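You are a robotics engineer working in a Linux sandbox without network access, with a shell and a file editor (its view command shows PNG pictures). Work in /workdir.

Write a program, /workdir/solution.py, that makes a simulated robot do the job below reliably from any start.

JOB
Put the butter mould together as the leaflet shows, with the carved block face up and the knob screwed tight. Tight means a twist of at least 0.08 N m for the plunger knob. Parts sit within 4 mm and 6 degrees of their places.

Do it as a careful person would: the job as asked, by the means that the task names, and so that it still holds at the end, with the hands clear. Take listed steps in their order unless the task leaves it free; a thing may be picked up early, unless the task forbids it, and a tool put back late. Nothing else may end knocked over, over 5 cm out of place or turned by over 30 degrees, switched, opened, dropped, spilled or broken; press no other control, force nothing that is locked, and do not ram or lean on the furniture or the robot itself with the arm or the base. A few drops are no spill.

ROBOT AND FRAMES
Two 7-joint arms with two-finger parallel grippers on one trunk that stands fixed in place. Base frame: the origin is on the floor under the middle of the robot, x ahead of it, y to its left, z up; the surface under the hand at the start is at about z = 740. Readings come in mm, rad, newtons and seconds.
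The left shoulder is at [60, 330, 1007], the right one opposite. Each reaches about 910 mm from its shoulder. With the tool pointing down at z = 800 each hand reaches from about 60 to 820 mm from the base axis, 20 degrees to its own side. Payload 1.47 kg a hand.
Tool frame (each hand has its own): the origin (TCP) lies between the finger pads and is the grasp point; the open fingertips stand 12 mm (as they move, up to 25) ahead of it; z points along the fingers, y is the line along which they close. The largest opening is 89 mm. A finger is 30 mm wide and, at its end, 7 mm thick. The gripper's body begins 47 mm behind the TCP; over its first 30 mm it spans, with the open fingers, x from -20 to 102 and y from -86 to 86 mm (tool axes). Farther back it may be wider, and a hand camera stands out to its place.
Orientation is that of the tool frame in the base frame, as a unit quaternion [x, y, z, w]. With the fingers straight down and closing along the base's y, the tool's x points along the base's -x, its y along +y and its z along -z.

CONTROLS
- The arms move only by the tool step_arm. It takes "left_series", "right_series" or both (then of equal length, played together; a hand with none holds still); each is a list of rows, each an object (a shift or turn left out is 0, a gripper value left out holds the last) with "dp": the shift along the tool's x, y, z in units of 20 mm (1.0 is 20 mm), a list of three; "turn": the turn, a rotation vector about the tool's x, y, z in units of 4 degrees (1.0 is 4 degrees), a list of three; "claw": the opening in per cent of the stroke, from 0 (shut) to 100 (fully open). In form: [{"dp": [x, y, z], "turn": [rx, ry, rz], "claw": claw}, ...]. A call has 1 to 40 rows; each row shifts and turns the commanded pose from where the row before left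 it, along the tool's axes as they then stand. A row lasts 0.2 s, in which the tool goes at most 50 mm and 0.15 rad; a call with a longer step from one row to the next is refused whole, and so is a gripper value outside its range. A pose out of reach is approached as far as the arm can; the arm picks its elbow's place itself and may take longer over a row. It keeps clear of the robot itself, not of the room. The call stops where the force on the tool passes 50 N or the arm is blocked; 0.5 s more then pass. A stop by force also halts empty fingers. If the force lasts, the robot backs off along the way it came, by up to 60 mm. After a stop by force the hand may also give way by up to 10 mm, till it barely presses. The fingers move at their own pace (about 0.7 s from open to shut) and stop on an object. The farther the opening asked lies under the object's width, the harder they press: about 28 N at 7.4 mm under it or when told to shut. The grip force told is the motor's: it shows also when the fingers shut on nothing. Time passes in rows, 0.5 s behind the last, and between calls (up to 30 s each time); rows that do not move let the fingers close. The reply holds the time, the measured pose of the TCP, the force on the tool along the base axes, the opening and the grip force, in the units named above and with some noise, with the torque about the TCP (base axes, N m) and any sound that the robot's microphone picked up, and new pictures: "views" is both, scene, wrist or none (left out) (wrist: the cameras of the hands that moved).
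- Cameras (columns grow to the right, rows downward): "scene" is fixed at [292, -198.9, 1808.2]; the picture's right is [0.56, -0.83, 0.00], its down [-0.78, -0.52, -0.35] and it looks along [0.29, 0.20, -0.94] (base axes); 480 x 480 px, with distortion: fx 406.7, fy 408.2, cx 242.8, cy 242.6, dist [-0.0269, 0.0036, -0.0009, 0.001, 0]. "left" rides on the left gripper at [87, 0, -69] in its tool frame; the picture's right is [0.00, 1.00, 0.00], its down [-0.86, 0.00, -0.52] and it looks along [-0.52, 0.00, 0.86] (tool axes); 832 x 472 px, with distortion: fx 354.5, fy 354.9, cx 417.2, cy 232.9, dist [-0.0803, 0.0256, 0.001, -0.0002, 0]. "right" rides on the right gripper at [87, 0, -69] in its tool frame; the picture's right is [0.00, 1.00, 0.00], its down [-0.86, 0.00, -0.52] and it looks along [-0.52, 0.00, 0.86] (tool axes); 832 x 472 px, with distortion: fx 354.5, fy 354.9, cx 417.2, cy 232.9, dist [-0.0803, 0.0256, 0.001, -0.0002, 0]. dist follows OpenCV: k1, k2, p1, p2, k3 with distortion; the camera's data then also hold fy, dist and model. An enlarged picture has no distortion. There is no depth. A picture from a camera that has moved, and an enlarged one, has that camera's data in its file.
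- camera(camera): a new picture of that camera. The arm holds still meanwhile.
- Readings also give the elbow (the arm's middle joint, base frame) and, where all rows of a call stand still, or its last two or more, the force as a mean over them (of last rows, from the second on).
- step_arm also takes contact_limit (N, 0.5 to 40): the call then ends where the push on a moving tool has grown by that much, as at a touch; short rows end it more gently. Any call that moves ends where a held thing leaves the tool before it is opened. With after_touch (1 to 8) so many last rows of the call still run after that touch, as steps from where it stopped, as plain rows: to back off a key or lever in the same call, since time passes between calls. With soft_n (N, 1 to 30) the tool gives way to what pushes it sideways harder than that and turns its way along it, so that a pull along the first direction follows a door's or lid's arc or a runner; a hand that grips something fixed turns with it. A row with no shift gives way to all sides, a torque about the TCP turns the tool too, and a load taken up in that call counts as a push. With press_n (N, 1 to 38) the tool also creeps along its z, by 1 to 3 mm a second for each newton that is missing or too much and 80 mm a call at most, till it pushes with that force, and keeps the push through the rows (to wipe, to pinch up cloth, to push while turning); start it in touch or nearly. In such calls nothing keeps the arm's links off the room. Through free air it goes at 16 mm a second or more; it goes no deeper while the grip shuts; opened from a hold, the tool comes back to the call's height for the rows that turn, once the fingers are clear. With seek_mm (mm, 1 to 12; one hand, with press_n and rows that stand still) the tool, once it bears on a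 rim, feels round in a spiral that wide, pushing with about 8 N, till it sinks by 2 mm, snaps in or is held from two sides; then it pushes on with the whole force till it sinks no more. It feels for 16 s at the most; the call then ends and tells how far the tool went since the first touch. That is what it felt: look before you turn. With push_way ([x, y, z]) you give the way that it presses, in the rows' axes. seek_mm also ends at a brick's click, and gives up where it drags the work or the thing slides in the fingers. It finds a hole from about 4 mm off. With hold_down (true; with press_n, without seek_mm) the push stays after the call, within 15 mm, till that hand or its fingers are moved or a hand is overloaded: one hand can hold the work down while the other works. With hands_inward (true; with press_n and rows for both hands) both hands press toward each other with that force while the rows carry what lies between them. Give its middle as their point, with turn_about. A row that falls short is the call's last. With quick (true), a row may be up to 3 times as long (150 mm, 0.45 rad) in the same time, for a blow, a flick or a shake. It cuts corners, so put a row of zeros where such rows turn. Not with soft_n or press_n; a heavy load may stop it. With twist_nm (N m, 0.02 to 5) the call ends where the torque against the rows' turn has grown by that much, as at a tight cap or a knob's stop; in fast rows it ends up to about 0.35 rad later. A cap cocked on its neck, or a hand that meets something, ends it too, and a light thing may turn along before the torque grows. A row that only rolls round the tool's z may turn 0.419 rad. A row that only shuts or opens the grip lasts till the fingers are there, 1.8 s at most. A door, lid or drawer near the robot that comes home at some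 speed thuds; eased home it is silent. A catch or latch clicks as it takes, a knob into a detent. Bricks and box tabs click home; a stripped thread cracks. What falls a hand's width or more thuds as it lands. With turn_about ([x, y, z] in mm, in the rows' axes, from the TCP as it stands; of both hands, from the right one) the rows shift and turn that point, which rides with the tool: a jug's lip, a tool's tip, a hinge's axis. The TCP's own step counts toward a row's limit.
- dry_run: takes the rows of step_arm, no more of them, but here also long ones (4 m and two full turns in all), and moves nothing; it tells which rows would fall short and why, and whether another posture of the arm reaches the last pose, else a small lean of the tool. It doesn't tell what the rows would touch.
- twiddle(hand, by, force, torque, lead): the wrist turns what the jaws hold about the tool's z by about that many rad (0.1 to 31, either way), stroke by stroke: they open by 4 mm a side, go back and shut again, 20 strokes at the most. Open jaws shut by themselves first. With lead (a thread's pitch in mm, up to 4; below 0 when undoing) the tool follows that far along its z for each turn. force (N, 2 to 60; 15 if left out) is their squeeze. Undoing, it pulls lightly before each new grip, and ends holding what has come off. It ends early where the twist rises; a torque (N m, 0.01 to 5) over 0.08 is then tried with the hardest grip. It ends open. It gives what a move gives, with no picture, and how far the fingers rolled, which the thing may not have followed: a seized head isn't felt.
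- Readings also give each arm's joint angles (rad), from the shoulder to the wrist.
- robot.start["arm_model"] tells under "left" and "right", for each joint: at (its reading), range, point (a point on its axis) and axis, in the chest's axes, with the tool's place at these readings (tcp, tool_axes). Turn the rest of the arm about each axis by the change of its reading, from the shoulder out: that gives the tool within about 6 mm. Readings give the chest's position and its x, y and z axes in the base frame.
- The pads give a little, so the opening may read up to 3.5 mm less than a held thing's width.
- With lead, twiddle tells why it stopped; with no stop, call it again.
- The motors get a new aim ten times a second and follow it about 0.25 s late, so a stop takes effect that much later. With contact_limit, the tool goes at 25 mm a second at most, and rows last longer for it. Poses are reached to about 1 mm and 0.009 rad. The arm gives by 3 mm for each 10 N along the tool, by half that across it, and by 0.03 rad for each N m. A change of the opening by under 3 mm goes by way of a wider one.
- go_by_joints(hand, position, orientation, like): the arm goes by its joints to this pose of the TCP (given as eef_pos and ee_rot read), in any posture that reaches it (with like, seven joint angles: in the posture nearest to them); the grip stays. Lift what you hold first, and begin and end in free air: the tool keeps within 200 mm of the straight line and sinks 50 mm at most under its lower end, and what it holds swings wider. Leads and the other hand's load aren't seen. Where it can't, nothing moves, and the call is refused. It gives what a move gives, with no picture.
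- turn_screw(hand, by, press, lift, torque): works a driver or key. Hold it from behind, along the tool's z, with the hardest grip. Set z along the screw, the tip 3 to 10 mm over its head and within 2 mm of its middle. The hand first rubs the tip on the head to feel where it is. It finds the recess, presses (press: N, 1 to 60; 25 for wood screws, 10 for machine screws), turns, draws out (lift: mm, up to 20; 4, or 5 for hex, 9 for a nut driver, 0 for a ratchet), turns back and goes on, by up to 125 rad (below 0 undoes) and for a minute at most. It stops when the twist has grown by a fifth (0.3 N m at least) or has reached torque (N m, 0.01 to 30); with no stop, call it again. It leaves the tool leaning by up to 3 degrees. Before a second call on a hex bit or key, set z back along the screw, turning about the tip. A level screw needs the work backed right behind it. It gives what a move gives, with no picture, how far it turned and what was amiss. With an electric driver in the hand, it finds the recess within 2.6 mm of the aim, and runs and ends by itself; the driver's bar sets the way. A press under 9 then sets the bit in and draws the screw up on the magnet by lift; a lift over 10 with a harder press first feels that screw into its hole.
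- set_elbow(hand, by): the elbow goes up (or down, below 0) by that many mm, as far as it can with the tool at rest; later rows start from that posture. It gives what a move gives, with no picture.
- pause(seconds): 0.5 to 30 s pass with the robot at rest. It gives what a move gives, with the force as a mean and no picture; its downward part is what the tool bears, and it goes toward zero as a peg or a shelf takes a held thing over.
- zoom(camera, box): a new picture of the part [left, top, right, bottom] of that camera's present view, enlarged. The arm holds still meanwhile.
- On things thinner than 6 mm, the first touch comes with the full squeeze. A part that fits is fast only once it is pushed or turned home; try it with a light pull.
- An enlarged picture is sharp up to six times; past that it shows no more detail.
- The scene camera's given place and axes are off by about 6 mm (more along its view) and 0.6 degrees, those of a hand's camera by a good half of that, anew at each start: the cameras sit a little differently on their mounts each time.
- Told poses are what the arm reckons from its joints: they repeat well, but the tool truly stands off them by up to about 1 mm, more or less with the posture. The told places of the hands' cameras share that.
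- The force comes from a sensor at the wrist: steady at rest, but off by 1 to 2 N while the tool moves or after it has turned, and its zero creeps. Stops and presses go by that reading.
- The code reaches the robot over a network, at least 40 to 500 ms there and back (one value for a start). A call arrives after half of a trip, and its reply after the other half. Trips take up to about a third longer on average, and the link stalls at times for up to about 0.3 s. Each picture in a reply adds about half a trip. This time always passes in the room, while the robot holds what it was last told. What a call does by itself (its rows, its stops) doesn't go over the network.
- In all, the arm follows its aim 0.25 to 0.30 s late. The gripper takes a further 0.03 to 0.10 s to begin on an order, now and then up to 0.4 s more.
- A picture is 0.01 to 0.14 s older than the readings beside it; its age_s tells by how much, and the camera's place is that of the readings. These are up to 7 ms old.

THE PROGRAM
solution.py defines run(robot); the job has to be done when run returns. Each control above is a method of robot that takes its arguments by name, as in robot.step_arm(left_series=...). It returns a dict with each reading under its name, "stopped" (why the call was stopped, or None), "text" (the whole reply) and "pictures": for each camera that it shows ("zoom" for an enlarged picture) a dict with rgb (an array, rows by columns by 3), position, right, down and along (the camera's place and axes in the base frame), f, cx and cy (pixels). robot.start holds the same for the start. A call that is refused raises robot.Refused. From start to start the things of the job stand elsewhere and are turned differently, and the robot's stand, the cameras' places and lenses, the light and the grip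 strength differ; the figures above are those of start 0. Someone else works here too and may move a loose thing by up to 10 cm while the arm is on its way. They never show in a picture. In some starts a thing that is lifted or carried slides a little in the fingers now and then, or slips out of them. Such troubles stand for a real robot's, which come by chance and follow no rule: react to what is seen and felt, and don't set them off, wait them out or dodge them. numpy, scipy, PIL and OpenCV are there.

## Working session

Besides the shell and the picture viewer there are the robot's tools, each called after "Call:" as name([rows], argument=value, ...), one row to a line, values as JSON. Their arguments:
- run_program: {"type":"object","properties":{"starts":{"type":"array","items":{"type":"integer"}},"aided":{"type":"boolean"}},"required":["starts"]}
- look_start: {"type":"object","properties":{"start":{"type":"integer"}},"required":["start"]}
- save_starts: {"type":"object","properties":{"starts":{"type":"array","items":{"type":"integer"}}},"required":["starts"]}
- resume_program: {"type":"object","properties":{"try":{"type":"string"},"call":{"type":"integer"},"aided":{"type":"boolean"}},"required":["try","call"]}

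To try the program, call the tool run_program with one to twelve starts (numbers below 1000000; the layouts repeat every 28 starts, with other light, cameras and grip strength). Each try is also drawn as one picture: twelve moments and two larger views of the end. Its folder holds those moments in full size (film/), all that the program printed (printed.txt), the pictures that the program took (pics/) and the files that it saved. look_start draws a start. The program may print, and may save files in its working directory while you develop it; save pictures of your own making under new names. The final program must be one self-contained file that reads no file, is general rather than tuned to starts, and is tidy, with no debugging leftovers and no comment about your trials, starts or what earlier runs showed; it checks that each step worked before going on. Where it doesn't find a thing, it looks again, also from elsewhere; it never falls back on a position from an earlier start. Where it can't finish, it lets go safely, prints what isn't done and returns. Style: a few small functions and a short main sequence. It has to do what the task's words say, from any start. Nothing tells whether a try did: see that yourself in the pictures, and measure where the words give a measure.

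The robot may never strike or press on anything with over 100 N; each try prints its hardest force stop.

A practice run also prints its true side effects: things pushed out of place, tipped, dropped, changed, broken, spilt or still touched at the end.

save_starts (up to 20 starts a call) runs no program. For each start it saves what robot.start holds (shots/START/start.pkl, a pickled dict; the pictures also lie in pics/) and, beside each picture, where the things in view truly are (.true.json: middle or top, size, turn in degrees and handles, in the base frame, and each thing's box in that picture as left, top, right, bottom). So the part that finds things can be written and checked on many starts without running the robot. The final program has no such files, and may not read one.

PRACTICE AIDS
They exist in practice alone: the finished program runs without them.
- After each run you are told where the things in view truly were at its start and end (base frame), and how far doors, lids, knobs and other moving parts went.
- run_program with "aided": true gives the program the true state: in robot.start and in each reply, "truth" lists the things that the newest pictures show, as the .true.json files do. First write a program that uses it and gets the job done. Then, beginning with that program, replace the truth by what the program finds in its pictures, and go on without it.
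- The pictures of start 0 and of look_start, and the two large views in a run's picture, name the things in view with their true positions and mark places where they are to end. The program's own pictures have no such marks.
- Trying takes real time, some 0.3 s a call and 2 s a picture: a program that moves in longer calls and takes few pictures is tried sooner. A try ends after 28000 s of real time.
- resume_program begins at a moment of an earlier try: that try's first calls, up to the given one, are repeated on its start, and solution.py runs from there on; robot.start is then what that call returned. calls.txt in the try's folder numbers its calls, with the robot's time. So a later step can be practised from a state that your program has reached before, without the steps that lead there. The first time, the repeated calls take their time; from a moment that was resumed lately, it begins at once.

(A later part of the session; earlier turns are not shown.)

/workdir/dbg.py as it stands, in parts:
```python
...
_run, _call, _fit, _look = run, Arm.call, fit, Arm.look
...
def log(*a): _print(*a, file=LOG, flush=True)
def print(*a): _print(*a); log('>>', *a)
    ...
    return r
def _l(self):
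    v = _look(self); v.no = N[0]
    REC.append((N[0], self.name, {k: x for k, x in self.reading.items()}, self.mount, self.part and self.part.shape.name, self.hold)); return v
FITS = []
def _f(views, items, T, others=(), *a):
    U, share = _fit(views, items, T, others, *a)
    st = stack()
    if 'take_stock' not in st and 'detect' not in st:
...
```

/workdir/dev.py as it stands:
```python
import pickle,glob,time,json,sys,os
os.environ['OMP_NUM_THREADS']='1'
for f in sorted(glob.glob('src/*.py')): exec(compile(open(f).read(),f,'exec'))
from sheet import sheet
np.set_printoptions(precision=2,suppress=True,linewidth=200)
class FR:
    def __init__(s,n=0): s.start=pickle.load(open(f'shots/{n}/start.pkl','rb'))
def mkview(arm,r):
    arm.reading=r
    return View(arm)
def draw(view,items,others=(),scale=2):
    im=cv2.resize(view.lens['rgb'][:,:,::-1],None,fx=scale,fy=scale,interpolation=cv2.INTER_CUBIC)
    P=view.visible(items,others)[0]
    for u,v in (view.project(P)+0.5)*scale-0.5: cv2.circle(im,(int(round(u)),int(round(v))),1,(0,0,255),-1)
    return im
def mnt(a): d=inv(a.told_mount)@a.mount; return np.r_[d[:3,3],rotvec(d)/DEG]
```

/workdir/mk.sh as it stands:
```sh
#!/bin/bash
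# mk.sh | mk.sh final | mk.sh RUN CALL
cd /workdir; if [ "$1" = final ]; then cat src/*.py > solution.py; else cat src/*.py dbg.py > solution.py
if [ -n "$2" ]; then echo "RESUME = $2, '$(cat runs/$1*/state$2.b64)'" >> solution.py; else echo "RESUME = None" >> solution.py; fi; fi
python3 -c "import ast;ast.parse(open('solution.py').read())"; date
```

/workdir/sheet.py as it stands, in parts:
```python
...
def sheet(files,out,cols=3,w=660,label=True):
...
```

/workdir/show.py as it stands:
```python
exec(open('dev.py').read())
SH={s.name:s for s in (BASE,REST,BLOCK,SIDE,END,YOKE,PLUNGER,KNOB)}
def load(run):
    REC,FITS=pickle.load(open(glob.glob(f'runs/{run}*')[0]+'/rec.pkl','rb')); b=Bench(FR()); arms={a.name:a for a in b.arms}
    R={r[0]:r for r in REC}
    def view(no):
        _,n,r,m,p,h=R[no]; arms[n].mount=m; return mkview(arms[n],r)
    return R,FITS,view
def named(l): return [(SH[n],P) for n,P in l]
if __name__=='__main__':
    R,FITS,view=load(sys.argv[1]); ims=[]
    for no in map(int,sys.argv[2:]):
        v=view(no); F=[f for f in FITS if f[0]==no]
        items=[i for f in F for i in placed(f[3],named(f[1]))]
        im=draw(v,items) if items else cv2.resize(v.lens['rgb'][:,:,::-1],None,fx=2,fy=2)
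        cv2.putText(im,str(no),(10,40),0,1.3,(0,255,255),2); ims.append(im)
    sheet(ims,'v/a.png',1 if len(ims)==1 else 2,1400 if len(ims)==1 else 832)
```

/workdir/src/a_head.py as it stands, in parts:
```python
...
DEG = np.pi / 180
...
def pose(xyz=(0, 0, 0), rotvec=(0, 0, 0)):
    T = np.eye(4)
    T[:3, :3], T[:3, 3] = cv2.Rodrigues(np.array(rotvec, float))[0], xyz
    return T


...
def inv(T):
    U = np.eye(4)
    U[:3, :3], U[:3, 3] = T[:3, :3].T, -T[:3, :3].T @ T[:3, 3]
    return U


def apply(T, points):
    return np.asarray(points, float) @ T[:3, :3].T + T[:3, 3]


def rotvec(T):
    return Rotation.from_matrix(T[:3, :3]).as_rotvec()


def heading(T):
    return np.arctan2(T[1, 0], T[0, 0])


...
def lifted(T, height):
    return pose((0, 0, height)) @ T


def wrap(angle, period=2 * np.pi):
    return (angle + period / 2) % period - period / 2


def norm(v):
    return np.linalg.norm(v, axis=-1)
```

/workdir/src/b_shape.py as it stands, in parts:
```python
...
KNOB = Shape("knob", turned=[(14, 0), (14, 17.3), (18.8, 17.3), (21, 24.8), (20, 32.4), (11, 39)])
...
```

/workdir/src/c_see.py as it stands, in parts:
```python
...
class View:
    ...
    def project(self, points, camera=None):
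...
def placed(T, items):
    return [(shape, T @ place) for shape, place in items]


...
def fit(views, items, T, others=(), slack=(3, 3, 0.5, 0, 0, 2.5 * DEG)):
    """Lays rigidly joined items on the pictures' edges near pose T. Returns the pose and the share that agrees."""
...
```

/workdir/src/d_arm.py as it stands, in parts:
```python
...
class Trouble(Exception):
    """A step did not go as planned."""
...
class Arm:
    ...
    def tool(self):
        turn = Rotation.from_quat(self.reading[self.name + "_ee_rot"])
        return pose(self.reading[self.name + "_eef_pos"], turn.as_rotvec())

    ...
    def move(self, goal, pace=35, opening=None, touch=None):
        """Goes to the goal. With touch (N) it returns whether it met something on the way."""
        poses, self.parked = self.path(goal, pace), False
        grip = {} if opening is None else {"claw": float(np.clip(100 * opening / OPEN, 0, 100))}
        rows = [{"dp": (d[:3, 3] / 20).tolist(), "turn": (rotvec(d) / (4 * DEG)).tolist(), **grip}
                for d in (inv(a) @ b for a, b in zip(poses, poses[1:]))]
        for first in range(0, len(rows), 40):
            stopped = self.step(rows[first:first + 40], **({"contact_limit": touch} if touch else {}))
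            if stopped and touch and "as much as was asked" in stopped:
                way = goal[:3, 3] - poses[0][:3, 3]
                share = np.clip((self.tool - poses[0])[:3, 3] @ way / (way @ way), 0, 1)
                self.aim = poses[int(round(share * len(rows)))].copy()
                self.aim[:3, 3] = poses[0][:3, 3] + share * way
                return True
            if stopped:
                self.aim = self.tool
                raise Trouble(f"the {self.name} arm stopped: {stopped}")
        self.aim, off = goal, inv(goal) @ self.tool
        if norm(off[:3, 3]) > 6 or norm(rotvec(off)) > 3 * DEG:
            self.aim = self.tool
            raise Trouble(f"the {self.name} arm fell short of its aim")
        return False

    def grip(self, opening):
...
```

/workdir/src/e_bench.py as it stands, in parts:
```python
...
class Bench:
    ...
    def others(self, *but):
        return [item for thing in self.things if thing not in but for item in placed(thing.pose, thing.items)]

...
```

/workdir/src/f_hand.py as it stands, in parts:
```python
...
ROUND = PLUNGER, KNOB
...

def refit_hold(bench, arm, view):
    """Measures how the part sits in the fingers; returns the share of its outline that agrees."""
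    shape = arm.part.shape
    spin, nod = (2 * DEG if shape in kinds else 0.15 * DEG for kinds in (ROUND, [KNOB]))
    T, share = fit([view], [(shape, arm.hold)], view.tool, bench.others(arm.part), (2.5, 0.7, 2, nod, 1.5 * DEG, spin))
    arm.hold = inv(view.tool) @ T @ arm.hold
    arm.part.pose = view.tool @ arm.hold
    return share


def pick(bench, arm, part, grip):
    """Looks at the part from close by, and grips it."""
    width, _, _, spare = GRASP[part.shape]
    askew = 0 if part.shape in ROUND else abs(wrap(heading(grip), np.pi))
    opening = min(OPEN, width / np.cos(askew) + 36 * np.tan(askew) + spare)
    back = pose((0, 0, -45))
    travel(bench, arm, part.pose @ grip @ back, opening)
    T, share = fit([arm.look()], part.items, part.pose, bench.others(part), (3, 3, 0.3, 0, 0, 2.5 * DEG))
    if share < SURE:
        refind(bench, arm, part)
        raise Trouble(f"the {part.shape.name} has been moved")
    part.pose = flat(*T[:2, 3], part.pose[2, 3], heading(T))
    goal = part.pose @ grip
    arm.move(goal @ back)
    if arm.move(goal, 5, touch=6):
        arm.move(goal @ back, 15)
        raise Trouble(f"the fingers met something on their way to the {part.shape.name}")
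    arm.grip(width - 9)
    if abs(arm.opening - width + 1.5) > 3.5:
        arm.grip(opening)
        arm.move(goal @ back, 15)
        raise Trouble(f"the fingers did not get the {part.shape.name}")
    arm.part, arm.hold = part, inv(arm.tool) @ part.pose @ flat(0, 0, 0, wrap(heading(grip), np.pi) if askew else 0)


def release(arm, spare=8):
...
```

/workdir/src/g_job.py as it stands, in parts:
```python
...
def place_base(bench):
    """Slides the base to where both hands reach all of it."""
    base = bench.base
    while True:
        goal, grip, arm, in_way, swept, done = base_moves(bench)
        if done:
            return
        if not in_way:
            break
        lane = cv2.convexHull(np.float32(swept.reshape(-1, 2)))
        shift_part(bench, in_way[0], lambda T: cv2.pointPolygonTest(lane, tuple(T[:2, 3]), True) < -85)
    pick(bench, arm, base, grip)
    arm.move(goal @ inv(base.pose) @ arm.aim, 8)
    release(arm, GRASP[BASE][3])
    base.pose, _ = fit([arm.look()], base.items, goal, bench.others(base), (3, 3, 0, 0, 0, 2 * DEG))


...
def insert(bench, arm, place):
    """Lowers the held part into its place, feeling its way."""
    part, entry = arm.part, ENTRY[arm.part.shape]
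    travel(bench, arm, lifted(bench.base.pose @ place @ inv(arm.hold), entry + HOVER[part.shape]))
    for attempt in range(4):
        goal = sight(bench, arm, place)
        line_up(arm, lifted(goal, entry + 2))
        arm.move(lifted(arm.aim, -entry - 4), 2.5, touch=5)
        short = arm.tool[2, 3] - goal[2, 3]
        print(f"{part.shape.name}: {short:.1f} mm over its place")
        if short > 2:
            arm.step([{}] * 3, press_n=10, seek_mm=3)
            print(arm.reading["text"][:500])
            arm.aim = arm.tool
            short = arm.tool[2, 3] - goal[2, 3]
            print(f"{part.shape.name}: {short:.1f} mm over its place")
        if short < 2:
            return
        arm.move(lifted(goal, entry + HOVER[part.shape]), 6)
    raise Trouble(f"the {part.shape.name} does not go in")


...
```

```bash
cd /workdir; tail -n +13 runs/016_start4/log.txt | grep -v '^[a-z]*_' | cut -c1-200; python3 - <<'E'
import pickle
REC,F=pickle.load(open('/workdir/runs/016_start4/rec.pkl','rb'))
for r in REC[8:]:
    print(r[0],r[2][r[1]+'_eef_pos'],[(t['name'],t['centre'],t['yaw'],t['tilt'],t['foot_top_z']) for t in r[2]['truth'] if t['name'] in('carved block','mould base')])
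E
```

```text
== state 20 place_base ()
21 67s/80 r place_base/pick/travel/make_room/park/move 1 [ 480.1  120.  1059.9] F [ 0.2 -1.2  0.4] M [0.12 0.02 0.02] w 10.3 0.1  
22 71s/84 r place_base/pick/travel/make_room/park/move 16 [ 399.4 -429.9 1030. ] F [-0.6 -0.8  0.5] M [ 0.09 -0.06  0.03] w 10.3 0.2  
23 74s/86 l place_base/pick/travel/move 8 [371.2 131.3 841.2] F [0.8 0.3 0.1] M [0.   0.11 0.02] w 58.1 0.1  
24 75s/87 l place_base/pick/travel/move 1 [371.1 131.9 829.9] F [ 0.8 -0.1 -0.2] M [0.05 0.1  0.02] w 58.1 0.0  
   fit pick 25 base 0.97 [ 0.07 -0.95 -0.2 ] [0.   0.   0.02]
26 76s/90 l place_base/pick/move 1 [372.  131.4 830.1] F [ 0.7 -0.2  0. ] M [0.06 0.09 0.03] w 58.1 0.0  
27 79s/92 l place_base/pick/move 10 [371.8 131.  785.1] F [ 0.1  0.1 -0.3] M [-0.02  0.02  0.01] w 58.1 0.0  
28 80s/94 l place_base/pick/grip 2 [371.4 131.3 785. ] F [-2.3  1.2  0.8] M [-0.31 -0.39 -0.08] w 51.3 25.2  
29 82s/97 l place_base/move 6 [351.3 113.4 785. ] F [1.2 2.7 0.7] M [-0.17  0.01  0.18] w 51.3 25.7  
30 85s/99 l place_base/release/grip 2 [350.9 113.  785. ] F [-0.1  0.1  0.2] M [-0.02 -0.01  0.  ] w 58.1 0.0  
31 86s/101 l place_base/release/move 5 [351.3 112.5 830.2] F [-0.5  0.1  0.1] M [ 0.   -0.07 -0.01] w 58.1 0.0  
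   fit place_base 32 base 0.97 [-0.73  1.11  0.  ] [0.   0.   0.26]
== state 32 fit_part block
33 88s/104 l pick/travel/make_room/park/move 3 [350.4 113.  929.7] F [ 0.1  0.3 -0.4] M [-0.03  0.    0.  ] w 58.1 0.1  
34 92s/106 l pick/travel/make_room/park/move 8 [ 400.3  429.  1028.9] F [-0.4 -0.3  0.2] M [ 0.04 -0.06  0.  ] w 58.1 0.1  
35 95s/109 r pick/travel/move 12 [674.  -53.8 848.5] F [ 0.2 -1.   1. ] M [0.12 0.02 0.03] w 66.9 0.0  
36 96s/110 r pick/travel/move 3 [672.5 -53.8 810.7] F [-0.3 -0.9  0.7] M [ 0.11 -0.03  0.03] w 66.9 0.1  
   fit pick 37 block 0.95 [-1.06  0.78  0.01] [ 0.    0.   -0.11]
38 98s/112 r pick/move 1 [672.5 -53.9 811. ] F [-0.1 -0.9  0.8] M [ 0.1  -0.01  0.03] w 66.9 0.1  
39 100s/115 r pick/move 10 [671.5 -53.9 765.2] F [0.1 0.  0.3] M [0.01 0.01 0.01] w 66.9 0.1  
40 102s/117 r pick/grip 2 [672.  -53.7 766. ] F [0.1 0.  0.5] M [-0.01 -0.03  0.  ] w 50.9 23.5  
41 104s/119 r insert/travel/move 4 [671.2 -54.  833. ] F [-0.4  0.1 -1. ] M [-0.02 -0.05  0.  ] w 50.9 23.5  
42 107s/125 r insert/travel/move 11 [420.1 101.7 833.4] F [-0.5  0.  -0.6] M [ 0.01 -0.07  0.  ] w 50.9 23.4  
43 108s/126 r insert/travel/move 2 [419.1 101.7 809. ] F [ 0.2 -0.2 -0.4] M [0.04 0.03 0.  ] w 50.9 23.0  
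   fit refit_hold 44 block 0.93 [ 0.09 -0.64 -2.08] [ 0.06 -1.89 -0.14]
   fit sight 44 base 0.96 [ 0.03  1.04 -0.14] [ 0.05 -0.17 -0.09]
45 110s/130 r insert/line_up/move 3 [419.5 102.  794.6] F [-0.2 -0.5 -0.6] M [ 0.07 -0.02  0.01] w 50.9 23.3  
46 112s/133 r insert/move 4 [420.2 102.  793.6] F [ 0.2 -0.5  0.4] M [0.05 0.06 0.  ] w 50.9 23.6 stopped in row 4 (right hand): TOUCH; the commanded pose now lies on t 
>> block: 3.8 mm over its place
47 129s/160 r insert 3 [421.4 100.2 790.6] F [-3.2  4.5  4.9] M [-0.03  0.05  0.26] w 50.9 23.2  
>> time_s: 129.0
r
>> block: 0.8 mm over its place
48 131s/163 r release/grip 2 [421.3  99.9 790.5] F [ 0.4  0.  -0.1] M [0.   0.06 0.  ] w 58.9 0.0  
49 133s/164 r release/move 5 [423.   95.1 831.8] F [ 0.  -0.1 -0.5] M [0.01 0.01 0.  ] w 58.9 0.1  
25 [371.1, 131.9, 829.9] [('mould base', [441.0, 136.0, 755.0], 4.0, 0, [740.0, 770.0]), ('carved block', [671.0, -55.0, 748.0], -144.0, 0, [740.0, 756.0])]
32 [351.3, 112.5, 830.2] [('mould base', [419.0, 101.0, 755.0], -10.0, 0, [740.0, 770.0]), ('carved block', [671.0, -55.0, 748.0], -144.0, 0, [740.0, 756.0])]
37 [672.5, -53.8, 810.7] [('mould base', [419.0, 101.0, 755.0], -10.0, 0, [740.0, 770.0]), ('carved block', [671.0, -55.0, 748.0], -144.0, 0, [740.0, 756.0])]
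44 [419.1, 101.7, 809.0] [('mould base', [419.0, 101.0, 755.0], -10.0, 0, [740.0, 770.0]), ('carved block', [418.0, 101.0, 791.0], 171.0, 0, [783.0, 800.0])]
```

```bash
cd /workdir; grep -h -o "stopped in row.*" runs/016_start4/printed.txt | head -2; cat > t6.py <<'E'
exec(open('show.py').read().split("if __name__")[0])
R,FITS,view=load('016'); v=view(44); f=[f for f in FITS if f[0]==44][0]
A=draw(v,placed(f[2],named(f[1])),scale=4)[500:1750,1150:2200]; B=draw(v,placed(f[3],named(f[1])),scale=4)[500:1750,1150:2200]
sheet([A,B],'v/a.png',2,850)
print(R[44][2]['text'][-300:])
E
python3 t6.py; grep -o "the commanded pose now[^\"]*" -r runs/016_start4/*.txt | sort | uniq | cut -c1-400 | head -3
```

```text
taken
runs/016_start4/log.txt:the commanded pose now lies on t 
```

View /workdir/v/a.png

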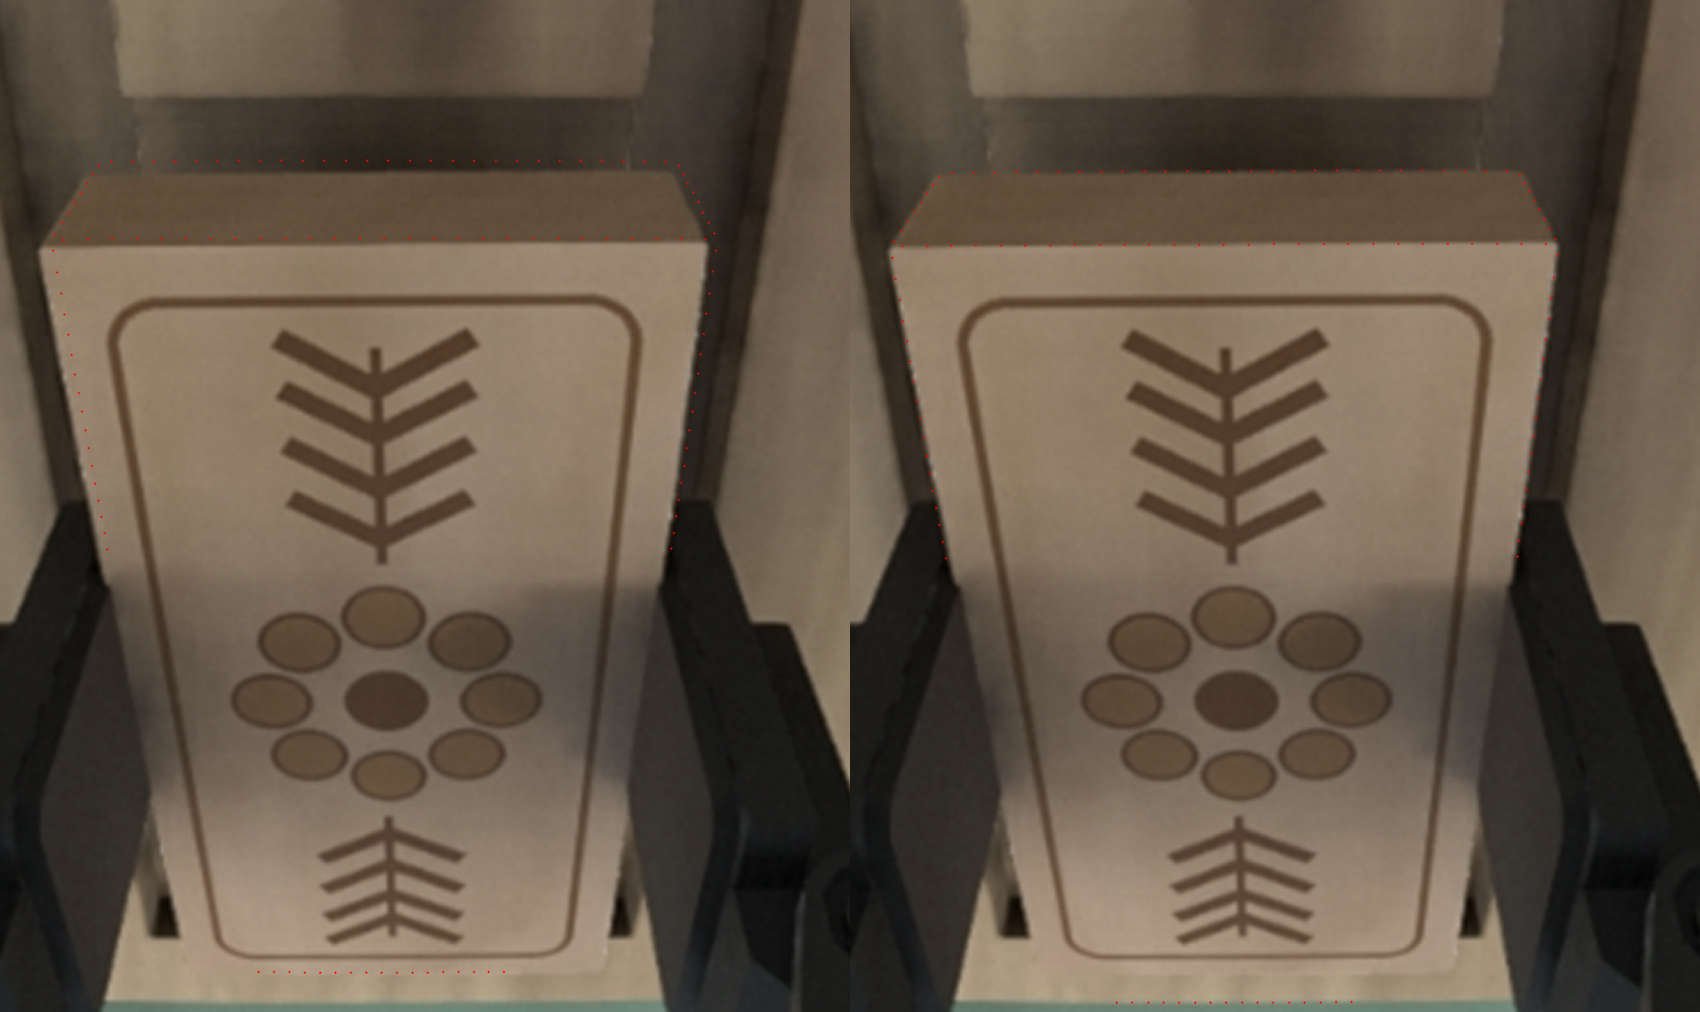

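```bash
cd /workdir; python3 - <<'E'
s=open('src/f_hand.py').read()
i,j=s.index("def refit_hold("),s.index("def pick(")
s=s[:i]+'''def refit_hold(bench, arm, view):
    """Measures how the part sits in the fingers, where it may have slid; returns the share of its outline that agrees."""
    shape = arm.part.shape
    spin, nod = (2 * DEG if shape in kinds else 0.15 * DEG for kinds in (ROUND, [KNOB]))
    kept, slid = (fit([view], [(shape, arm.hold)], view.tool, bench.others(arm.part), slack) for slack in
                  [(0.4, 0.5, 0.1, 0.05 * DEG, 0.05 * DEG, spin / 3), (2.5, 0.7, 2.5, nod, 2 * DEG, spin)])
    T, share = slid if slid[1] > kept[1] + 0.12 else kept
    arm.hold = inv(view.tool) @ T @ arm.hold
    arm.part.pose = view.tool @ arm.hold
    return share


'''+s[j:]
s=s.replace('''wrap(heading(grip), np.pi) if askew else 0)
''','''wrap(heading(grip), np.pi) if askew else 0)
    arm.hold = pose((0, -arm.hold[1, 3], 0)) @ arm.hold
''')
open('src/f_hand.py','w').write(s)
s=open('src/d_arm.py').read()
s=s.replace('''        self.aim, off = goal, inv(goal) @ self.tool
        if norm(off[:3, 3]) > 6 or norm(rotvec(off)) > 3 * DEG:
            self.aim = self.tool
            raise Trouble(f"the {self.name} arm fell short of its aim")
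        return False
''','''        self.aim = goal
        return False

    def go(self, goal, pace=35, opening=None):
        """Moves through free air, and makes sure that the tool arrives."""
        for _ in range(3):
            self.move(goal, pace, opening)
            off = inv(goal) @ self.tool
            if norm(off[:3, 3]) < 2.5 and norm(rotvec(off)) < 0.8 * DEG:
                return
            self.aim = self.tool
        raise Trouble(f"the {self.name} arm fell short of its aim")
''')
open('src/d_arm.py','w').write(s)
import re
for f in ['e_bench','f_hand','g_job']:
    s=open(f'src/{f}.py').read()
    s='\n'.join(l if ('touch=' in l or '0.6 *' in l or 'inv(base.pose) @ arm.aim' in l) else l.replace('arm.move(','arm.go(') for l in s.split('\n'))
    open(f'src/{f}.py','w').write(s)
s=open('src/g_job.py').read()
i,j=s.index("        if short > 2:\n"),s.index("        if short < 2:")
s=s[:i]+s[j:]
s=s.replace('''        arm.move(lifted(arm.aim, -entry - 4), 2.5, touch=5)
''','''        if arm.move(lifted(arm.aim, -entry - 4), 2.5, touch=5) and arm.tool[2, 3] - goal[2, 3] > 1.5:
            arm.move(lifted(arm.aim, goal[2, 3] - 4 - arm.aim[2, 3]), 1, touch=10)
''')
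open('src/g_job.py','w').write(s)
s=open('dbg.py').read()
s=s.replace("[:70]","[:200 if N[0] < 50 else 50]")
s=s.replace('''def _l(self):
    v = _look(self); v.no = N[0]
''','''def _l(self):
    v = _look(self); v.no = N[0]
    if self.part and 'truth' in self.reading:
        P = self.tool @ self.hold; c = apply(P, (0, 0, self.part.shape.size[2] / 2))
        for t in sorted([t for t in self.reading['truth'] if self.part.shape.name in t['name']], key=lambda t: norm(c - t['centre']))[:1]:
            log('   truth-held', (t['centre'] - c) @ self.tool[:3, :3], 'tilt', t['tilt'], t['foot_top_z'], 'yaw', round(wrap(t['yaw'] * DEG - heading(P), np.pi) / DEG, 1))
''')
open('dbg.py','w').write(s)
E
./mk.sh 016 32
```

```text
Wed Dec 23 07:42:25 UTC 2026
```

Call:
resume_program(try="016_start4", call=32, aided=true)

```text
start 4: the program ran to its end; ended at 241 s after 92 calls; force stops 0; side effects: bm side2 is still touched; picture: runs/017_start4/film.png
truly, at the start (base frame, mm): mould base middle [441.0, 136.0, 755.0], turned 4.0 degrees; carved block middle [671.0, -55.0, 748.0], turned -144.0 degrees; long side middle [534.0, 328.0, 776.0], turned 96.0 degrees; end piece middle [435.0, 317.0, 778.0], turned -84.0 degrees; mould yoke middle [538.0, -64.0, 769.0], turned 100.0 degrees; long side middle [584.0, 334.0, 776.0], turned 96.0 degrees; end piece middle [485.0, 323.0, 778.0], turned -84.0 degrees; mould yoke middle [443.0, -89.0, 769.0], turned -94.0 degrees; butter plunger middle [705.0, -193.0, 779.0], turned 13.0 degrees; plunger knob middle [611.0, 104.0, 759.0], turned 118.0 degrees; drying rest middle [510.0, 325.0, 752.0], turned -84.0 degrees
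truly, at the end (base frame, mm): mould base middle [419.0, 101.0, 755.0], turned -10.0 degrees; carved block middle [419.0, 102.0, 774.0], turned 170.0 degrees; long side middle [425.0, 133.0, 792.0], turned 170.0 degrees; end piece middle [434.0, 317.0, 778.0], turned -84.0 degrees; mould yoke middle [538.0, -64.0, 769.0], turned 100.0 degrees; long side middle [417.0, 68.0, 820.0], turned -10.0 degrees; end piece middle [483.0, 323.0, 778.0], turned -84.0 degrees; mould yoke middle [443.0, -89.0, 769.0], turned -94.0 degrees; butter plunger middle [705.0, -193.0, 779.0], turned 13.0 degrees; plunger knob middle [611.0, 104.0, 759.0], turned 118.0 degrees; drying rest middle [508.0, 325.0, 752.0], turned -84.0 degrees
block: 3.0 mm over its place
block: 2.0 mm over its place
block: 2.1 mm over its place
block: 1.5 mm over its place
side: 1.8 mm over its place
side: 3.7 mm over its place
side: 5.0 mm over its place
side: 4.0 mm over its place
side: 5.9 mm over its place
Traceback (most recent call last):
  File "solution.py", line 1014, in run
    N[0] = RESUME[0]; assemble(_U(io.BytesIO(zlib.decompress(base64.b64decode(RESUME[1])))).load())
  File "solution.py", line 946, in assemble
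    fit_part(bench, shape)
  File "solution.py", line 1007, in g
    log('== state', N[0], f.__name__, a and a[0].name); save(bench); return f(bench, *a)
  File "solution.py", line 936, in fit_part
    (screw if shape is KNOB else insert)(bench, arm, place)
  File "solution.py", line 910, in insert
    raise Trouble(f"the {part.shape.name} does not go in")
<run_path>.Trouble: the side does not go in

real 244 cpu 5
```

```bash
cd /workdir; grep -v 'travel\|^>>' runs/017_start4/log.txt | sed 's/insert\///; s/go\/move/go/' | cut -c1-250
```

```text
== state 32 place_base ()
== state 32 fit_part block
   fit pick 37 block 0.94 [-0.83  0.13  0.5 ] [ 0.    0.   -0.16]
38 99s/76 r pick/go 1 [672.8 -54.7 811. ] F [-0.1 -1.1  0.6] M [ 0.13 -0.01  0.03] w 66.9 0.0  
39 101s/78 r pick/move 10 [672.1 -54.7 766.2] F [ 0.  -0.2  0.3] M [0.03 0.   0.  ] w 66.9 0.1  
40 103s/79 r pick/grip 2 [672.1 -54.6 766.4] F [-0.1 -0.3  0.6] M [0.   0.   0.01] w 50.9 23.1  
   truth-held [-0.62  0.67 -0.4 ] tilt 0 [784.0, 800.0] yaw -0.1
   fit <genexpr> 44 block 0.68 [-0.97  0.05 -0.04] [ 0.   -0.   -0.01]
   fit <genexpr> 44 block 0.93 [-0.37 -0.17 -2.15] [ 0.02 -1.63 -0.06]
   fit sight 44 base 0.94 [ 0.11  0.68 -0.13] [ 0.04 -0.09  0.02]
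45 111s/91 r line_up/go 3 [420.4 102.  795.9] F [ 0.1 -0.5 -0.4] M [0.07 0.   0.  ] w 50.9 22.8  
46 112s/92 r line_up/move 1 [420.1 102.1 795.9] F [ 0.  -0.4 -0.5] M [0.05 0.   0.01] w 50.9 22.8  
47 113s/93 r line_up/move 1 [420.  102.  795.7] F [-0.3 -0.1 -0.3] M [ 0.   -0.04  0.  ] w 50.9 22.4  
48 114s/94 r move 4 [419.3 102.1 793.8] F [-0.1  0.4  0.5] M [-0.06  0.03  0.  ] w 50.9 23.4 stopped in row 3 (right hand): TOUCH; the commanded pose now lies on the row's line, as far along as the tool got 
49 117s/97 r move 8 [419.3 102.1 793.1] F [ 0.3 -0.5  0.2] M [0.08 0.05 0.  ] w 50.9 23.4 stopped in row 8 (right hand): TOUCH; the commanded pose now lies on the row's line, as far along as the tool got 
50 118s/99 r go 3 [419.2 102.5 808.1] F [-0.3 -0.3 -0.9] M [ 0.05 -0.05  0.  ] w 50.9 23.2  
   truth-held [-0.    0.58  1.84] tilt 1 [781.0, 800.0] yaw 0.3
   fit <genexpr> 51 block 0.80 [ 0.22 -0.02  0.03] [ 0.   -0.01 -0.  ]
   fit <genexpr> 51 block 0.80 [ 0.3   0.   -0.51] [ 0.02 -0.93 -0.03]
   fit sight 51 base 0.96 [-0.72  0.37 -0.12] [ 0.01 -0.04 -0.12]
52 120s/103 r line_up/go 3 [419.2 103.  796.1] F [ 0.3 -0.3 -0.5] M [ 0.04  0.03 -0.01] w 50.9 23.3  
53 121s/104 r line_up/move 1 [418.3 101.9 795.7] F [ 0.1 -0.4 -0.9] M [0.06 0.   0.01] w 50.9 23.5  
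54 122s/105 r line_up/move 1 [418.8 102.8 796.5] F [ 0.  -0.4 -1.1] M [ 0.07 -0.01  0.01] w 50.9 23.2  
55 124s/106 r move 4 [419.3 102.6 793.2] F [-0.2  0.3  0.3] M [-0.01 -0.03 -0.01] w 50.9 22.8 stopped in row 3 (right hand): TOUCH; the commande 
56 126s/109 r move 8 [419.5 102.9 792.2] F [-0.2 -0.1  1.3] M [0.08 0.08 0.  ] w 50.9 23.4 stopped in row 7 (right hand): TOUCH; the commande 
57 127s/111 r go 3 [418.6 102.4 806.9] F [ 0.4 -0.3 -0.8] M [ 0.03  0.07 -0.01] w 50.9 23.2  
   truth-held [-0.6   0.59  0.6 ] tilt 0 [781.0, 798.0] yaw 0.2
   fit <genexpr> 58 block 0.80 [ 0.29 -0.01  0.12] [-0.   -0.03 -0.  ]
   fit <genexpr> 58 block 0.82 [ 0.36  0.04 -0.55] [ 0.03 -1.58 -0.09]
   fit sight 58 base 0.96 [ 0.37 -0.3  -0.48] [-0.  0.  0.]
59 129s/114 r line_up/go 3 [419.3 102.7 795.5] F [ 0.3  0.  -0.8] M [0.   0.05 0.  ] w 50.9 23.3  
60 130s/115 r line_up/move 1 [418.9 102.2 795.4] F [ 0.6  0.3 -0.5] M [-0.03  0.07 -0.01] w 50.9 22.5  
61 131s/116 r line_up/move 1 [418.8 102.  795.8] F [ 0.8  0.1 -0.9] M [-0.01  0.12  0.  ] w 50.9 23.1  
62 133s/119 r move 4 [419.  102.1 792.4] F [-0.4 -0.2  0.6] M [0.01 0.   0.  ] w 50.9 22.8 stopped in row 4 (right hand): TOUCH; the commande 
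63 136s/121 r move 7 [419.1 102.3 792. ] F [-0.1  0.1  0.8] M [-0.01 -0.02  0.  ] w 50.9 22.7 stopped in row 7 (right hand): TOUCH; the commande 
64 137s/123 r go 3 [418.7 102.4 806.9] F [-0.2  0.2 -0.4] M [-0.04 -0.02 -0.01] w 50.9 23.3  
   truth-held [-0.01  0.5   1.5 ] tilt 0 [781.0, 797.0] yaw 0.4
   fit <genexpr> 65 block 0.73 [0.19 0.02 0.13] [ 0.   -0.02 -0.01]
   fit <genexpr> 65 block 0.80 [ 0.2   0.04 -0.71] [ 0.02 -1.96 -0.05]
   fit sight 65 base 0.96 [-0.03  0.06 -0.28] [ 0.01 -0.03 -0.07]
66 139s/126 r line_up/go 3 [418.7 102.  796.2] F [ 0.2  0.1 -0.3] M [-0.02  0.03  0.  ] w 50.9 22.9  
67 141s/129 r move 4 [419.1 102.2 792.1] F [0.  0.  0.5] M [-0.01  0.    0.01] w 50.9 23.4 stopped in row 4 (right hand): TOUCH; the commande 
68 143s/131 r move 6 [419.6 103.  791.8] F [-0.6 -0.1  0.6] M [ 0.   -0.06  0.  ] w 50.9 23.5 stopped in row 6 (right hand): TOUCH; the commande 
69 144s/132 r release/grip 2 [419.2 102.  791.9] F [-0.2  0.4 -0.3] M [-0.07 -0.04  0.  ] w 58.9 0.1  
70 146s/133 r release/go 5 [417.3 102.3 836.6] F [-0.4 -0.5 -0.7] M [ 0.07 -0.05  0.  ] w 58.9 0.1  
== state 70 fit_part side
   fit pick 74 side 0.97 [-1.6  -0.12  0.18] [ 0.    0.   -0.11]
75 157s/143 l pick/go 1 [536.3 301.9 848.3] F [-0.2  0.1  0. ] M [-0.02 -0.02 -0.01] w 28.9 0.1  
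76 160s/145 l pick/move 10 [536.4 301.5 803.2] F [-0.1  0.   0.1] M [ 0.01 -0.02  0.01] w 28.9 0.0  
77 162s/146 l pick/grip 2 [536.4 301.6 803.5] F [ 0.2 -0.2  0. ] M [ 0.05 -0.04  0.  ] w 12.9 23.2  
   truth-held [-0.22  0.04 -0.11] tilt 0 [791.0, 851.0] yaw -0.1
   fit <genexpr> 81 side 0.82 [-0.12  0.6  -0.  ] [-0.01 -0.01  0.01]
   fit <genexpr> 81 side 0.89 [-0.44  0.5  -0.68] [ 0.07 -1.44 -0.01]
   fit sight 81 base 0.96 [ 0.29 -0.81  0.07] [0.11 0.02 0.29]
82 171s/158 l line_up/go 2 [448.7 129.3 841.7] F [ 0.1  0.1 -1. ] M [-0.02 -0.03  0.01] w 12.9 23.2  
83 172s/159 l line_up/go 1 [451.7 128.7 841.8] F [ 0.2  0.2 -0.7] M [-0.04  0.    0.  ] w 12.9 22.6  
84 172s/160 l line_up/move 1 [451.6 128.6 842.3] F [ 0.5  0.  -1. ] M [-0.01  0.04  0.01] w 12.9 22.6  
85 176s/163 l move 11 [451.1 128.3 819.4] F [-0.2  0.2  0.3] M [-0.04 -0.09  0.  ] w 12.9 22.9 stopped in row 11 (left hand): TOUCH; the commande 
86 178s/166 l move 6 [451.1 128.2 819.4] F [-0.7  0.5  0.7] M [-0.03 -0.05  0.  ] w 12.9 23.1 stopped in row 6 (left hand): TOUCH; the commanded 
87 179s/168 l release/grip 2 [451.2 128.2 819.5] F [ 0.1 -0.1 -0.3] M [0.02 0.02 0.  ] w 21.3 0.1  
88 182s/170 l release/go 5 [451.6 128.4 863.8] F [ 0.1 -0.2 -0.1] M [0.03 0.02 0.  ] w 21.3 0.1  
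== state 88 fit_part side
   fit pick 91 side 0.94 [-1.64  2.22 -0.3 ] [ 0.    0.   -0.32]
92 188s/175 l pick/go 1 [580.3 356.8 848.3] F [-0.4 -0.4  0. ] M [ 0.05 -0.05 -0.01] w 29.3 0.1  
93 191s/178 l pick/move 10 [580.6 356.8 803. ] F [-0.2  0.   0.1] M [-0.01 -0.04  0.01] w 29.3 0.0  
94 192s/179 l pick/grip 2 [580.5 356.9 803. ] F [-0.5  0.1 -0.2] M [-0.02 -0.03 -0.01] w 13.3 21.5  
   truth-held [-0.54 -0.12  0.28] tilt 0 [788.0, 849.0] yaw 0.1
   fit <genexpr> 98 side 0.92 [ 0.15 -0.29 -0.01] [ 0.01  0.   -0.02]
   fit <genexpr> 98 side 0.92 [ 0.26 -0.2  -0.39] [ 0.05 -0.13 -0.12]
   fit sight 98 base 0.86 [-0.09  0.3   1.85] [0.07 0.13 0.17]
99 201s/192 l line_up/go 1 [437.6  63.7 841.1] F [ 0.2  0.1 -1. ] M [-0.02  0.01  0.02] w 12.9 21.3  
100 202s/194 l line_up/move 1 [437.6  65.2 843. ] F [-0.1  0.5 -0.9] M [-0.09 -0.02  0.02] w 12.9 21.4  
101 205s/197 l move 11 [437.4  65.1 825. ] F [ 0.2  0.2 -1.5] M [-0.03  0.02  0.  ] w 12.9 21.4 stopped in row 9 (left hand): TOUCH; the commanded 
102 207s/200 l move 11 [436.6  64.9 822.5] F [ 0.2 -0.4 -0.2] M [0.05 0.01 0.  ] w 12.9 21.0 stopped in row 8 (left hand): TOUCH; the commanded 
103 209s/202 l go 5 [438.2  63.8 849. ] F [-0.4 -0.4 -0.4] M [ 0.07 -0.07 -0.01] w 12.9 21.1  
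   truth-held [-0.84  0.26  0.99] tilt 2 [789.0, 854.0] yaw 0.8
   fit <genexpr> 104 side 0.70 [-0.06  0.04 -0.01] [-0.01  0.01 -0.  ]
   fit <genexpr> 104 side 0.90 [-0.89  0.11 -0.71] [-0.05  1.42 -0.06]
   fit sight 104 base 0.86 [-0.14  0.39  1.82] [ 0.01  0.14 -0.16]
105 211s/206 l line_up/go 2 [438.6  64.1 842.1] F [ 0.  -0.4 -0.7] M [ 0.04 -0.03  0.01] w 12.9 21.6  
106 212s/207 l line_up/move 1 [438.1  65.7 842.2] F [ 0.2 -0.1 -0.5] M [0. 0. 0.] w 12.9 21.5  
107 213s/208 l line_up/move 1 [438.1  65.5 842.2] F [ 0.3 -0.1 -0.7] M [0.   0.02 0.  ] w 12.9 21.4  
108 215s/210 l move 11 [438.3  64.9 824.1] F [-0.5 -0.3 -0.5] M [ 0.   -0.01 -0.02] w 12.9 21.2 stopped in row 9 (left hand): TOUCH; the commanded 
109 218s/213 l move 11 [437.7  64.8 823.1] F [-0.9 -0.4  0. ] M [ 0.04 -0.08 -0.03] w 12.9 21.7 stopped in row 7 (left hand): TOUCH; the commanded 
110 219s/215 l go 5 [439.3  64.1 848.4] F [-0.6  0.1 -1.1] M [-0.01 -0.11  0.  ] w 12.9 21.0  
   truth-held [-0.08 -0.54  1.19] tilt 1 [790.0, 852.0] yaw 0.1
   fit <genexpr> 111 side 0.92 [-0.21 -0.01 -0.04] [-0.01  0.02  0.  ]
   fit <genexpr> 111 side 0.91 [ 0.11  0.03 -0.47] [ 0.06  0.29 -0.1 ]
   fit sight 111 base 0.84 [ 0.2  -0.49  1.83] [ 0.03  0.05 -0.  ]
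112 221s/219 l line_up/go 2 [439.2  64.3 842.4] F [ 0.  -0.3 -0.8] M [ 0.04 -0.03  0.01] w 12.9 21.5  
113 222s/220 l line_up/move 1 [439.2  64.3 842.3] F [-0.3  0.2 -0.9] M [-0.04 -0.06  0.  ] w 12.9 20.7  
114 223s/221 l line_up/move 1 [438.5  64.9 842. ] F [-0.2  0.1 -0.7] M [-0.01 -0.05 -0.01] w 12.9 21.3  
115 226s/224 l move 11 [438.6  64.9 825.3] F [ 0.3 -0.1 -1.1] M [0.   0.01 0.01] w 12.9 21.2 stopped in row 9 (left hand): TOUCH; the commanded 
116 228s/227 l move 12 [437.3  64.8 822. ] F [-1.7  0.9  1.3] M [ 0.04  0.01 -0.01] w 12.9 21.0 stopped in row 9 (left hand): TOUCH; the commanded 
117 230s/229 l go 5 [440.1  63.6 847.9] F [ 0.  -0.1 -0.9] M [ 0.   -0.03 -0.01] w 12.9 21.1  
   truth-held [-0.57  0.3   0.75] tilt 2 [789.0, 853.0] yaw 0.2
   fit <genexpr> 118 side 0.80 [-1.2  -0.14 -0.03] [ 0.    0.01 -0.02]
   fit <genexpr> 118 side 0.89 [-0.08  0.09 -0.19] [ 0.1   1.72 -0.11]
   fit sight 118 base 0.83 [0.35 0.29 1.49] [-0.02  0.05  0.06]
119 232s/233 l line_up/go 2 [441.2  63.8 841.1] F [-0.3 -0.3 -0.9] M [ 0.04 -0.06  0.  ] w 12.9 21.5  
120 233s/234 l line_up/move 1 [440.5  64.3 842.6] F [-0.2 -0.4 -0.7] M [ 0.05 -0.04 -0.01] w 12.9 21.0  
121 234s/236 l line_up/move 1 [439.9  64.7 840.7] F [ 0.1 -0.4 -0.5] M [ 0.06  0.   -0.01] w 12.9 21.5  
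122 236s/239 l move 11 [439.8  65.1 824.1] F [ 0.1  0.1 -0.6] M [-0.08 -0.09 -0.01] w 12.9 21.5 stopped in row 9 (left hand): TOUCH; the commanded 
123 239s/242 l move 11 [439.9  65.  823.6] F [-0.5  0.1  0.9] M [ 0.    0.04 -0.01] w 12.9 21.4 stopped in row 7 (left hand): TOUCH; the commanded 
124 240s/244 l go 5 [441.   63.5 847.5] F [-0.2  0.  -0.9] M [ 0.   -0.05 -0.01] w 12.9 21.3  
```

```bash
cd /workdir; cat > t6.py <<'E'
exec(open('show.py').read().split("if __name__")[0])
R,FITS,view=load('017')
ims=[]
for no in (81,98):
    v=view(no); F=[f for f in FITS if f[0]==no]
    it=placed(F[0][3],named(F[0][1]))+placed(F[2][3],named(F[2][1]))
    im=draw(v,it,scale=3); im=(255*(im/255.)**0.7).astype(np.uint8)
    ims.append(im[:1100,700:1800])
sheet(ims,'v/a.png',2,900)
E
python3 t6.py
```

```text
(no output)
```

View /workdir/v/a.png

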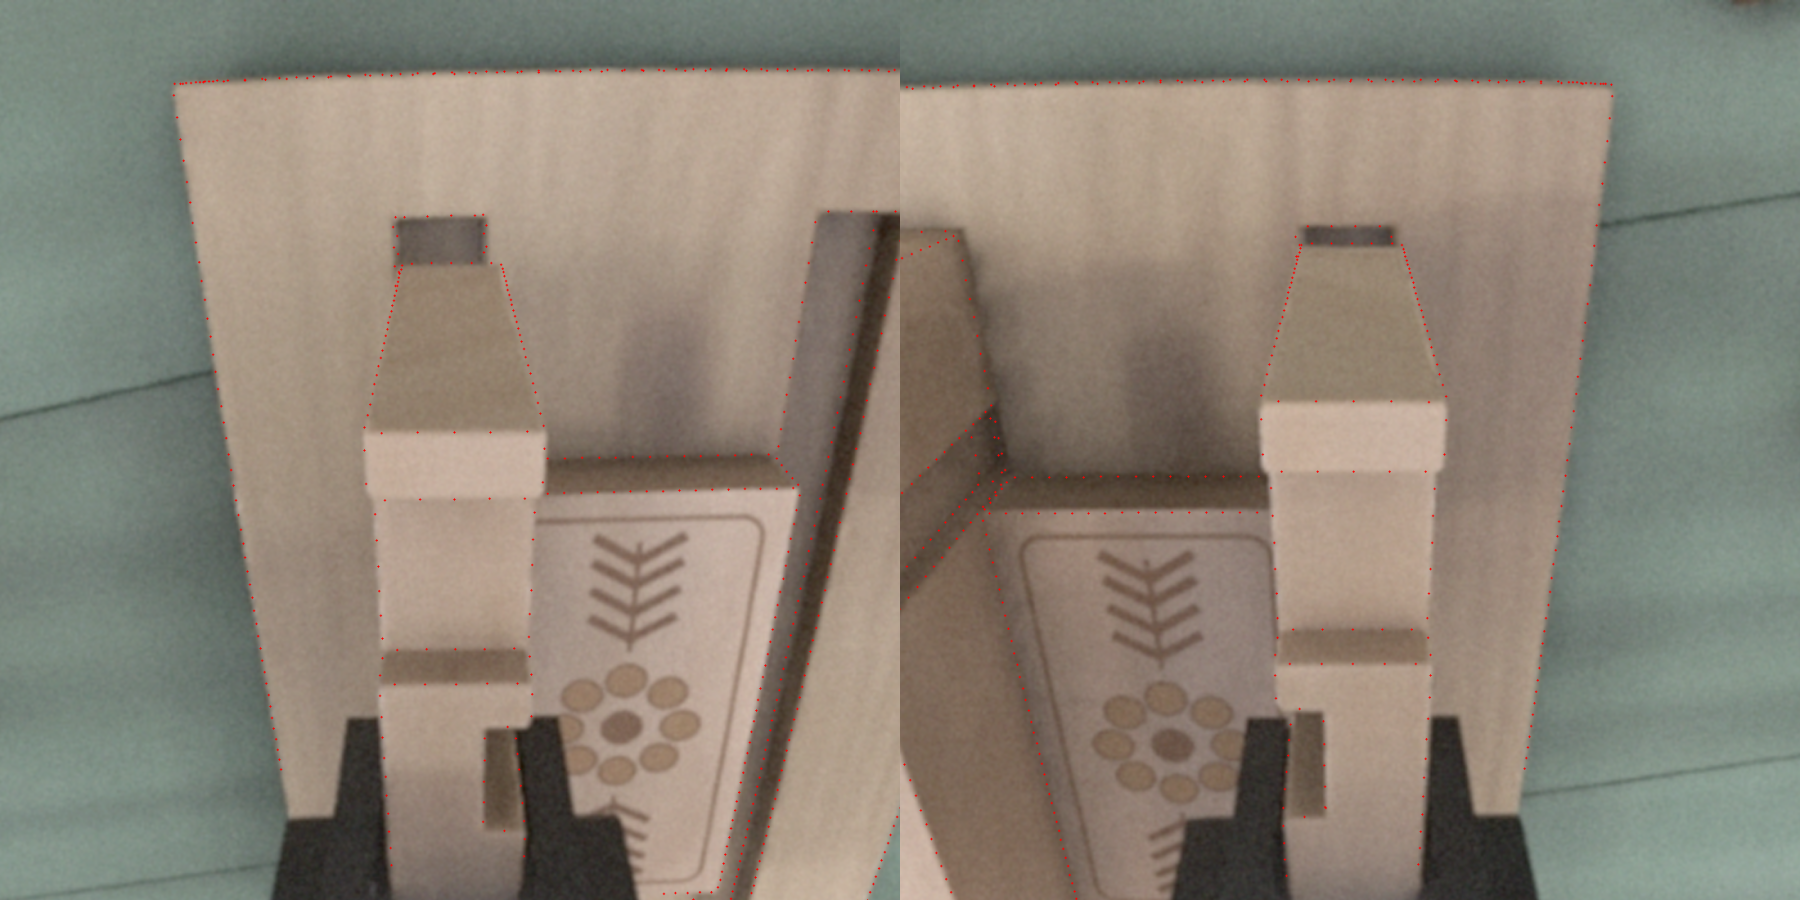

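```bash
cd /workdir; cat > t6.py <<'E'
exec(open('show.py').read().split("if __name__")[0])
R,FITS,view=load('017'); v=view(37); T=[f for f in FITS if f[0]==37][0][3]
g=v.lens['rgb'].astype(np.float32).mean(2)
def prof(P): 
    at=v.project(apply(T,P)).astype(np.float32); return cv2.remap(g,at[...,0],at[...,1],cv2.INTER_CUBIC).mean(1)
for name,rng,mk in [('x+',np.arange(43,51.5,.25),lambda s:[(s,t,16) for t in np.arange(-15,15)]),('x-',-np.arange(43,51.5,.25),lambda s:[(s,t,16) for t in np.arange(-15,15)]),('y+',np.arange(19,27.5,.25),lambda s:[(t,s,16) for t in np.arange(-35,35)]),('y-',-np.arange(19,27.5,.25),lambda s:[(t,s,16) for t in np.arange(-35,35)])]:
    p=prof(np.array([mk(s) for s in rng])); d=abs(np.gradient(p)); print(name,[(float(rng[k]),int(d[k])) for k in range(1,len(d)-1) if d[k]>=d[k-1] and d[k]>d[k+1] and d[k]>3],'dark',rng[p[:18].argmin()])
E
python3 t6.py
```

```text
x+ [(44.25, 23), (45.25, 21), (49.5, 28)] dark 44.75
x- [(-44.75, 13), (-45.75, 14), (-49.25, 15)] dark -45.25
y+ [(20.5, 19), (21.5, 20), (25.75, 24)] dark 21.0
y- [(-20.25, 20), (-21.25, 23), (-25.5, 30)] dark -20.75
```

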